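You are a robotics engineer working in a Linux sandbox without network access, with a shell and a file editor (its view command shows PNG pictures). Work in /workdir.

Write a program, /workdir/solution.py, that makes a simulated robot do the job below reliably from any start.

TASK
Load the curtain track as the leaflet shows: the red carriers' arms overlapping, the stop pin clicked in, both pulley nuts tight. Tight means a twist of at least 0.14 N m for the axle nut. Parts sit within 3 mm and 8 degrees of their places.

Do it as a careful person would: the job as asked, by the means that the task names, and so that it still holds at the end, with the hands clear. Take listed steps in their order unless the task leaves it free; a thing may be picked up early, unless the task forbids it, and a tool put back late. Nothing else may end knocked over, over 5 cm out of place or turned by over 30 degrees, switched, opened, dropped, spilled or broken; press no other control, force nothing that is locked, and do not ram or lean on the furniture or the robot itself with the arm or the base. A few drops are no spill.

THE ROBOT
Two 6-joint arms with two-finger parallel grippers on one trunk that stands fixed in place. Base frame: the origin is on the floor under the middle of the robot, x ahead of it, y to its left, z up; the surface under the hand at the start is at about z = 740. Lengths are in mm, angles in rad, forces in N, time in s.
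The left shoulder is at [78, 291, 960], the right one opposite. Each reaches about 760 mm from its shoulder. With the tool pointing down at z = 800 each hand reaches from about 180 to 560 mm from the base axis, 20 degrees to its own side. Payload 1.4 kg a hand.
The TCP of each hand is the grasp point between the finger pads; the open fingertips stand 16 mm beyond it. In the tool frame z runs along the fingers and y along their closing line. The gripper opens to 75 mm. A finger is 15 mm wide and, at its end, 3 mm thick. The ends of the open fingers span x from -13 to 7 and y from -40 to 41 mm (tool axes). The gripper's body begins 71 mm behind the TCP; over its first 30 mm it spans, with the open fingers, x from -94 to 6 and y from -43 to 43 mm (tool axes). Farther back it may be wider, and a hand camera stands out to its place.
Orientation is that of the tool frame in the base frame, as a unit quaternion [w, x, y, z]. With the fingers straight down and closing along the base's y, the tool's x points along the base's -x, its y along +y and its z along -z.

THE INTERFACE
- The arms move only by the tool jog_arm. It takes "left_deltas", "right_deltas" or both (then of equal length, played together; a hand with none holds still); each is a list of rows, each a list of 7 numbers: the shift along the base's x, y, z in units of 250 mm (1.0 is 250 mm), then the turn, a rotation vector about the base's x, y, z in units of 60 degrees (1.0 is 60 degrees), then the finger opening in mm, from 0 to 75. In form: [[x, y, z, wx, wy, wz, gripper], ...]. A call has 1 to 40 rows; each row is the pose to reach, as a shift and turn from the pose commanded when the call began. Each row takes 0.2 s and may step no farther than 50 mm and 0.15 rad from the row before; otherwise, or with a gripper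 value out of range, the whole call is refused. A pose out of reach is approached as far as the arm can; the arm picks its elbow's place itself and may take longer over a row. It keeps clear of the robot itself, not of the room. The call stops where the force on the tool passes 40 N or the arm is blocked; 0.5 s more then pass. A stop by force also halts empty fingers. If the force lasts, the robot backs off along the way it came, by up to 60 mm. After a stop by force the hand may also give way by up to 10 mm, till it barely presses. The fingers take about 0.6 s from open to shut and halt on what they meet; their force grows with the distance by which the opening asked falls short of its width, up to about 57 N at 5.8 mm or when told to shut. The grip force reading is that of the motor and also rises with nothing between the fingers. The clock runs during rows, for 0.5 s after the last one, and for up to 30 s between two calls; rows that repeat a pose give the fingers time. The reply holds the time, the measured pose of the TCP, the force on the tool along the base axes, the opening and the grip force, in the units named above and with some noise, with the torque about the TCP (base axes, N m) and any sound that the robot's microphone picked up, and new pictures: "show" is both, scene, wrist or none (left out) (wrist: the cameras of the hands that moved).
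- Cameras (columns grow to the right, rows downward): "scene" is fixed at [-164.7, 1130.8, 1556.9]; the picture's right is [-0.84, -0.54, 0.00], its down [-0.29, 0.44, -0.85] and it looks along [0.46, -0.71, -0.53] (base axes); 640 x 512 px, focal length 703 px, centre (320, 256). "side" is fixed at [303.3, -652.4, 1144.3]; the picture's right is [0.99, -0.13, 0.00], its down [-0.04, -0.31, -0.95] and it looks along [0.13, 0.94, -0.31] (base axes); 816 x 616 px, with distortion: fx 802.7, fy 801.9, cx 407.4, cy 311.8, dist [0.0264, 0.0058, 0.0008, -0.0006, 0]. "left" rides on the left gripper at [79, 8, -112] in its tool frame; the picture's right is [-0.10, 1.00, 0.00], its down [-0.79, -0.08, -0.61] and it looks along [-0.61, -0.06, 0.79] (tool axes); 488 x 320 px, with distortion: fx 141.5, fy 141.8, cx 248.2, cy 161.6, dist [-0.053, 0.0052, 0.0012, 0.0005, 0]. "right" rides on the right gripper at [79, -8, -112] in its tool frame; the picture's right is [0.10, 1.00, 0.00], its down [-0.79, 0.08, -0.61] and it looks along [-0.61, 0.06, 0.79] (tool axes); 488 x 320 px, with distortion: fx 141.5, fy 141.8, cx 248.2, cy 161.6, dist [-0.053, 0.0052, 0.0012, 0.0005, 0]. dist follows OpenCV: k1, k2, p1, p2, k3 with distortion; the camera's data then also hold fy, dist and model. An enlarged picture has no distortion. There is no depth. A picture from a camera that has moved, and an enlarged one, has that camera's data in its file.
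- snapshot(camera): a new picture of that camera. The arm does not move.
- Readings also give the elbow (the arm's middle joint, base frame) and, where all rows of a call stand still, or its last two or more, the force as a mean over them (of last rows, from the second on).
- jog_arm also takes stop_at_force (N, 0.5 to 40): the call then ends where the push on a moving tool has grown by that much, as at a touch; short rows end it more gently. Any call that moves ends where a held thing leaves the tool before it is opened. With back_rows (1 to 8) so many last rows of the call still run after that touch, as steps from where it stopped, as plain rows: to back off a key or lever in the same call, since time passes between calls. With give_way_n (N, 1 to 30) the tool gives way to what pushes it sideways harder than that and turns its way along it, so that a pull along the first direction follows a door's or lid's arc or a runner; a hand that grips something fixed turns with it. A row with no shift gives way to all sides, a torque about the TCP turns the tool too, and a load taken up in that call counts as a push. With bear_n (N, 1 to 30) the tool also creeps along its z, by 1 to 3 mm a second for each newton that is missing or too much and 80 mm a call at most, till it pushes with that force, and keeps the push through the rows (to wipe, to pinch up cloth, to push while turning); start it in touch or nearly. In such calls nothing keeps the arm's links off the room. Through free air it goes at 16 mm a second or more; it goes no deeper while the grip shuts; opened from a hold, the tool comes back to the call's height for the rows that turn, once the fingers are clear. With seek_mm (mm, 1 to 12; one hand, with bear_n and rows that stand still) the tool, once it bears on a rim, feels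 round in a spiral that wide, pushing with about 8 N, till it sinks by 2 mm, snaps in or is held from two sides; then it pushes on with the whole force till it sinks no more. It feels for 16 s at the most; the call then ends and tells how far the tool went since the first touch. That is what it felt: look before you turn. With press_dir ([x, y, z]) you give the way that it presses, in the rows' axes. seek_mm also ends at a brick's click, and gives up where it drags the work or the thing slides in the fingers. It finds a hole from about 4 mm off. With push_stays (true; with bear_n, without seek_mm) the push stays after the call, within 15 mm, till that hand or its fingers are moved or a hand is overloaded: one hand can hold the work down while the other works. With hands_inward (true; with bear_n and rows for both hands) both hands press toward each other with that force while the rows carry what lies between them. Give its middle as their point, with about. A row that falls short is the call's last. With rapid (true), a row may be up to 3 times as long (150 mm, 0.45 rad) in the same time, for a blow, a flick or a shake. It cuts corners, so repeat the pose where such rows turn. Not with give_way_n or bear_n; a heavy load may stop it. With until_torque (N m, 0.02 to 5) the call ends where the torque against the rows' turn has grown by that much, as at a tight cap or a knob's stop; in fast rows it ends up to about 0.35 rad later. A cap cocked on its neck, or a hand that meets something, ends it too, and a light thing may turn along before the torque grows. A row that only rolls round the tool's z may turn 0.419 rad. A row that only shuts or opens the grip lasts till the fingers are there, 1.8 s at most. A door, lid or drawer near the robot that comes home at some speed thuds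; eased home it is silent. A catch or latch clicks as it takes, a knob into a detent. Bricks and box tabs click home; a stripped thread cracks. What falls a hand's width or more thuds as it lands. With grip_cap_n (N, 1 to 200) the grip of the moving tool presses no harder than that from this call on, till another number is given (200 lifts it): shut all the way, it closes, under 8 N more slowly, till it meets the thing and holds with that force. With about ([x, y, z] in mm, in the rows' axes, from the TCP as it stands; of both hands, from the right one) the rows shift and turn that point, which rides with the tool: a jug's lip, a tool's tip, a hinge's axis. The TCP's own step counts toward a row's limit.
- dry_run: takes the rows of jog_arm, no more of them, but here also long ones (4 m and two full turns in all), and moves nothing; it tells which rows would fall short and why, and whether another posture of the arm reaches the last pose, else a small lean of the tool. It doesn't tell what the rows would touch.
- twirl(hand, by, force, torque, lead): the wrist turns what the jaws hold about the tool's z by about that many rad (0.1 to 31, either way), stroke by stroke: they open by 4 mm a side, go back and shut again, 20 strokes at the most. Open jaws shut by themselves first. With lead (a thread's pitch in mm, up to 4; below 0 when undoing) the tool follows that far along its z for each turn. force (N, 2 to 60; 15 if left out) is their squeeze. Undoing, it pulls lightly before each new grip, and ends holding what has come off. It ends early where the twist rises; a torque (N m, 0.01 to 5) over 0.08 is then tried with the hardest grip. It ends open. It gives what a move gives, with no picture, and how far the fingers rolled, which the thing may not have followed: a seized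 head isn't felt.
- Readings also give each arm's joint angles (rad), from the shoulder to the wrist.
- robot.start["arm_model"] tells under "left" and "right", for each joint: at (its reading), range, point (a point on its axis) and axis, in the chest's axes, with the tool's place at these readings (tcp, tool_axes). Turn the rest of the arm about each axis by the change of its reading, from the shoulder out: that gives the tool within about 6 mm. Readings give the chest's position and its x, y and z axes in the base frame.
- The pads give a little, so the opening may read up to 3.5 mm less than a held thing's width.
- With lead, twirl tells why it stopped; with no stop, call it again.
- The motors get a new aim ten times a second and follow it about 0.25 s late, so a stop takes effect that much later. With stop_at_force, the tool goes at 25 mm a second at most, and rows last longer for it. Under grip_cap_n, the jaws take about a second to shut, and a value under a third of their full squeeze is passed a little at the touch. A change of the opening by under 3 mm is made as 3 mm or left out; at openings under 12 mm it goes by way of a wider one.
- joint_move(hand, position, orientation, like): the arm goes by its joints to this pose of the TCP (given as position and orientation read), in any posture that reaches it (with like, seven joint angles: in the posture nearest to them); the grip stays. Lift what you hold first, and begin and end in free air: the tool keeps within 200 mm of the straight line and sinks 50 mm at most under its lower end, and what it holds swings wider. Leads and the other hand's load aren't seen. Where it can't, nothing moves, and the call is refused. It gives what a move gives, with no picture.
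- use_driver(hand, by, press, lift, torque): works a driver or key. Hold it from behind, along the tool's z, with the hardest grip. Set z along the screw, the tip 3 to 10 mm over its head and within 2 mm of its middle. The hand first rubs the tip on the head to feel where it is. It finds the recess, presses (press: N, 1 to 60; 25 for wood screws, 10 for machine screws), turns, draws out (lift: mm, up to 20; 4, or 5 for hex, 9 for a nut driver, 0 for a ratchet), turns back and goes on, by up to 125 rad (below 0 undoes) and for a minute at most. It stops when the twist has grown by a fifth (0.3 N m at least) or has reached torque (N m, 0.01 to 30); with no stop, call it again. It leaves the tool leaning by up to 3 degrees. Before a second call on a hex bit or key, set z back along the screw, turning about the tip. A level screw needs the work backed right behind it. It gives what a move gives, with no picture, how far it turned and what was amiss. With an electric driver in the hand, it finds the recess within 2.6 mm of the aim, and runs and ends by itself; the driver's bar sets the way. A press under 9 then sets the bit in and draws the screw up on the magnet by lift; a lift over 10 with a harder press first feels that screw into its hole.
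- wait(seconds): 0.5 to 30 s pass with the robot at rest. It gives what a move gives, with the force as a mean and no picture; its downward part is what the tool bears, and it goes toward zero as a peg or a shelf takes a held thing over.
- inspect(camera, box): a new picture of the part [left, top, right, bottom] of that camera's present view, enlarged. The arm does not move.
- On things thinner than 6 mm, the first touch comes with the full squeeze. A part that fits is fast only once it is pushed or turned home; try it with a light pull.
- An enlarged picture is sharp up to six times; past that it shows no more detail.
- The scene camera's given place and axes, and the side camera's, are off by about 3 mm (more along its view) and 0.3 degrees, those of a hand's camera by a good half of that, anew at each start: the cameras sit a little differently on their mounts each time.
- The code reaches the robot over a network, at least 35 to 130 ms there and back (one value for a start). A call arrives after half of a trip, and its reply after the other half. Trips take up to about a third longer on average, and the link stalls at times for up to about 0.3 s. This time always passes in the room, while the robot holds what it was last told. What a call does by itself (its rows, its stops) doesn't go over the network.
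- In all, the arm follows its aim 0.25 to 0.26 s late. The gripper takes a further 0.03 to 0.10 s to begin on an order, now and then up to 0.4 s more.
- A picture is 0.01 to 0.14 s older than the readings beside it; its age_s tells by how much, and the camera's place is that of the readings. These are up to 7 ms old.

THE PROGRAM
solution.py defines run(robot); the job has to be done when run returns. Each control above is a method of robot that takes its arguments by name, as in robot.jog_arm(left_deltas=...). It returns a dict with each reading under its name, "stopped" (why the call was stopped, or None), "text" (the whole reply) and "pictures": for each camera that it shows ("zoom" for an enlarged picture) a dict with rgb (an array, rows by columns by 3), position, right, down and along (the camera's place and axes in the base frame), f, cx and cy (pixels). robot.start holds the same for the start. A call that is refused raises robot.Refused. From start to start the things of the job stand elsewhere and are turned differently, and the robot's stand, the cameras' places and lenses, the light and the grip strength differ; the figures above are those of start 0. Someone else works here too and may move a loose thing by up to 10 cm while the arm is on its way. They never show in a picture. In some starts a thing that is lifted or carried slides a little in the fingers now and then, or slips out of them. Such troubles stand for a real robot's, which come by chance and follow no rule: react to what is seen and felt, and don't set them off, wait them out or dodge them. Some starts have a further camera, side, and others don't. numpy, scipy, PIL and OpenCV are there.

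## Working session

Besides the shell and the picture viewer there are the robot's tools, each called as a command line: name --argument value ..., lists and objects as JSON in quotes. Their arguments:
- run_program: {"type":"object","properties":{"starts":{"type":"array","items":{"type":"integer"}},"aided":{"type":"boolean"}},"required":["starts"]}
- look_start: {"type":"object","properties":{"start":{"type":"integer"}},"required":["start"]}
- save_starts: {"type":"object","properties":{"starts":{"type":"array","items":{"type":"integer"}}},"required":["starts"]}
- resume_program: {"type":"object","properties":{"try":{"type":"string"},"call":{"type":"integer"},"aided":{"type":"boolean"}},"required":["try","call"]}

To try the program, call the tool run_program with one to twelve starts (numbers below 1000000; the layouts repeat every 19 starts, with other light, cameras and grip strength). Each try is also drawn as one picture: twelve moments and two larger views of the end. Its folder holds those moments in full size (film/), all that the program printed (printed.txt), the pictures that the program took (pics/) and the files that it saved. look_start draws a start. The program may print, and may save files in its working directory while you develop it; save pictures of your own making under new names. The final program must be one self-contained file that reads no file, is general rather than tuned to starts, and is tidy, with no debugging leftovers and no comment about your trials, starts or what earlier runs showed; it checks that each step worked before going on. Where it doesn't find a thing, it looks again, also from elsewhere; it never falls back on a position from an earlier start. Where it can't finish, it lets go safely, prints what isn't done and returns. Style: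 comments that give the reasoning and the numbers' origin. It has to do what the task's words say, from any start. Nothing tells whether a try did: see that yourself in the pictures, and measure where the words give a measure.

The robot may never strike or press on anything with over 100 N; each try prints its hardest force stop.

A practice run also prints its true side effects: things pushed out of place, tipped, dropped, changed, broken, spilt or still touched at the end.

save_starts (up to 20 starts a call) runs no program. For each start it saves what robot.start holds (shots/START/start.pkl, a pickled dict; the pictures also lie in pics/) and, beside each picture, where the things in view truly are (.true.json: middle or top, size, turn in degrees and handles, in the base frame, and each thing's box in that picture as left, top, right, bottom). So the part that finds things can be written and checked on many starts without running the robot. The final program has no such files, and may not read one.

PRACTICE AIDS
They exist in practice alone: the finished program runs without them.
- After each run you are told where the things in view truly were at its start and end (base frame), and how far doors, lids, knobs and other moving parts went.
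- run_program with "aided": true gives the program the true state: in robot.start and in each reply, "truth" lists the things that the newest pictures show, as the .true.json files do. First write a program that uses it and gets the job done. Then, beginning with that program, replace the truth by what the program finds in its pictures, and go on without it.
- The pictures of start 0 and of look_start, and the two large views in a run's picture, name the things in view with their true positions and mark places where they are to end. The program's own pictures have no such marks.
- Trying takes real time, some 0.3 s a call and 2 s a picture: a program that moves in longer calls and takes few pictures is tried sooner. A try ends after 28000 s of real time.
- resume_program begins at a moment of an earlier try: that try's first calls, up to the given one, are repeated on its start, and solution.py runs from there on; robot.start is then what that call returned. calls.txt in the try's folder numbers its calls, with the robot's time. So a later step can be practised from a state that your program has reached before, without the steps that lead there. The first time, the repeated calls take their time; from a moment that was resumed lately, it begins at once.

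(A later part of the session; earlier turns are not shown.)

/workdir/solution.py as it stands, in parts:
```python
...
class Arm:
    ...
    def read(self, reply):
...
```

View /workdir/runs/049_start233/film.png

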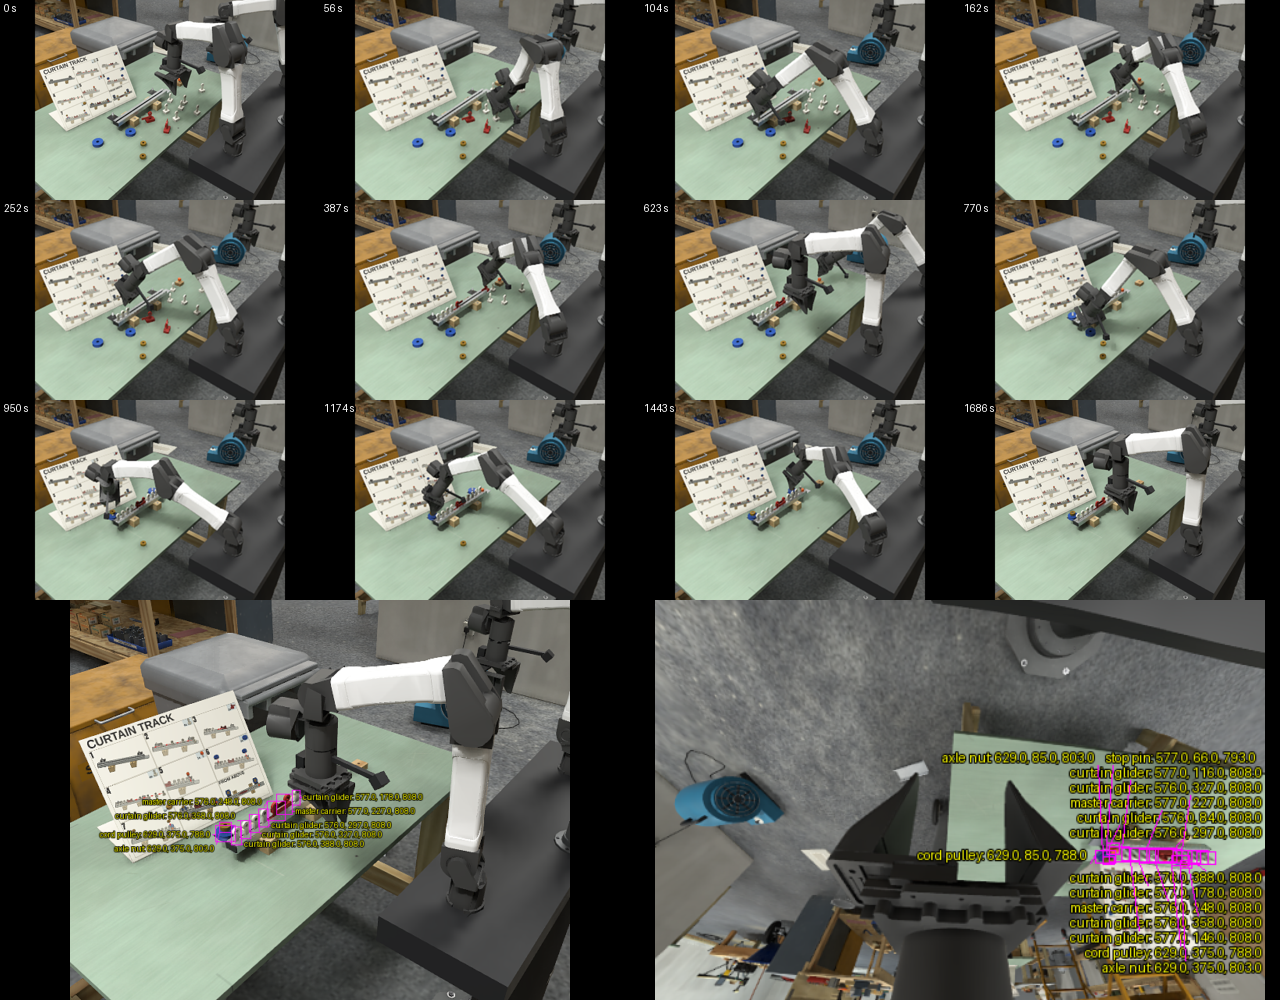

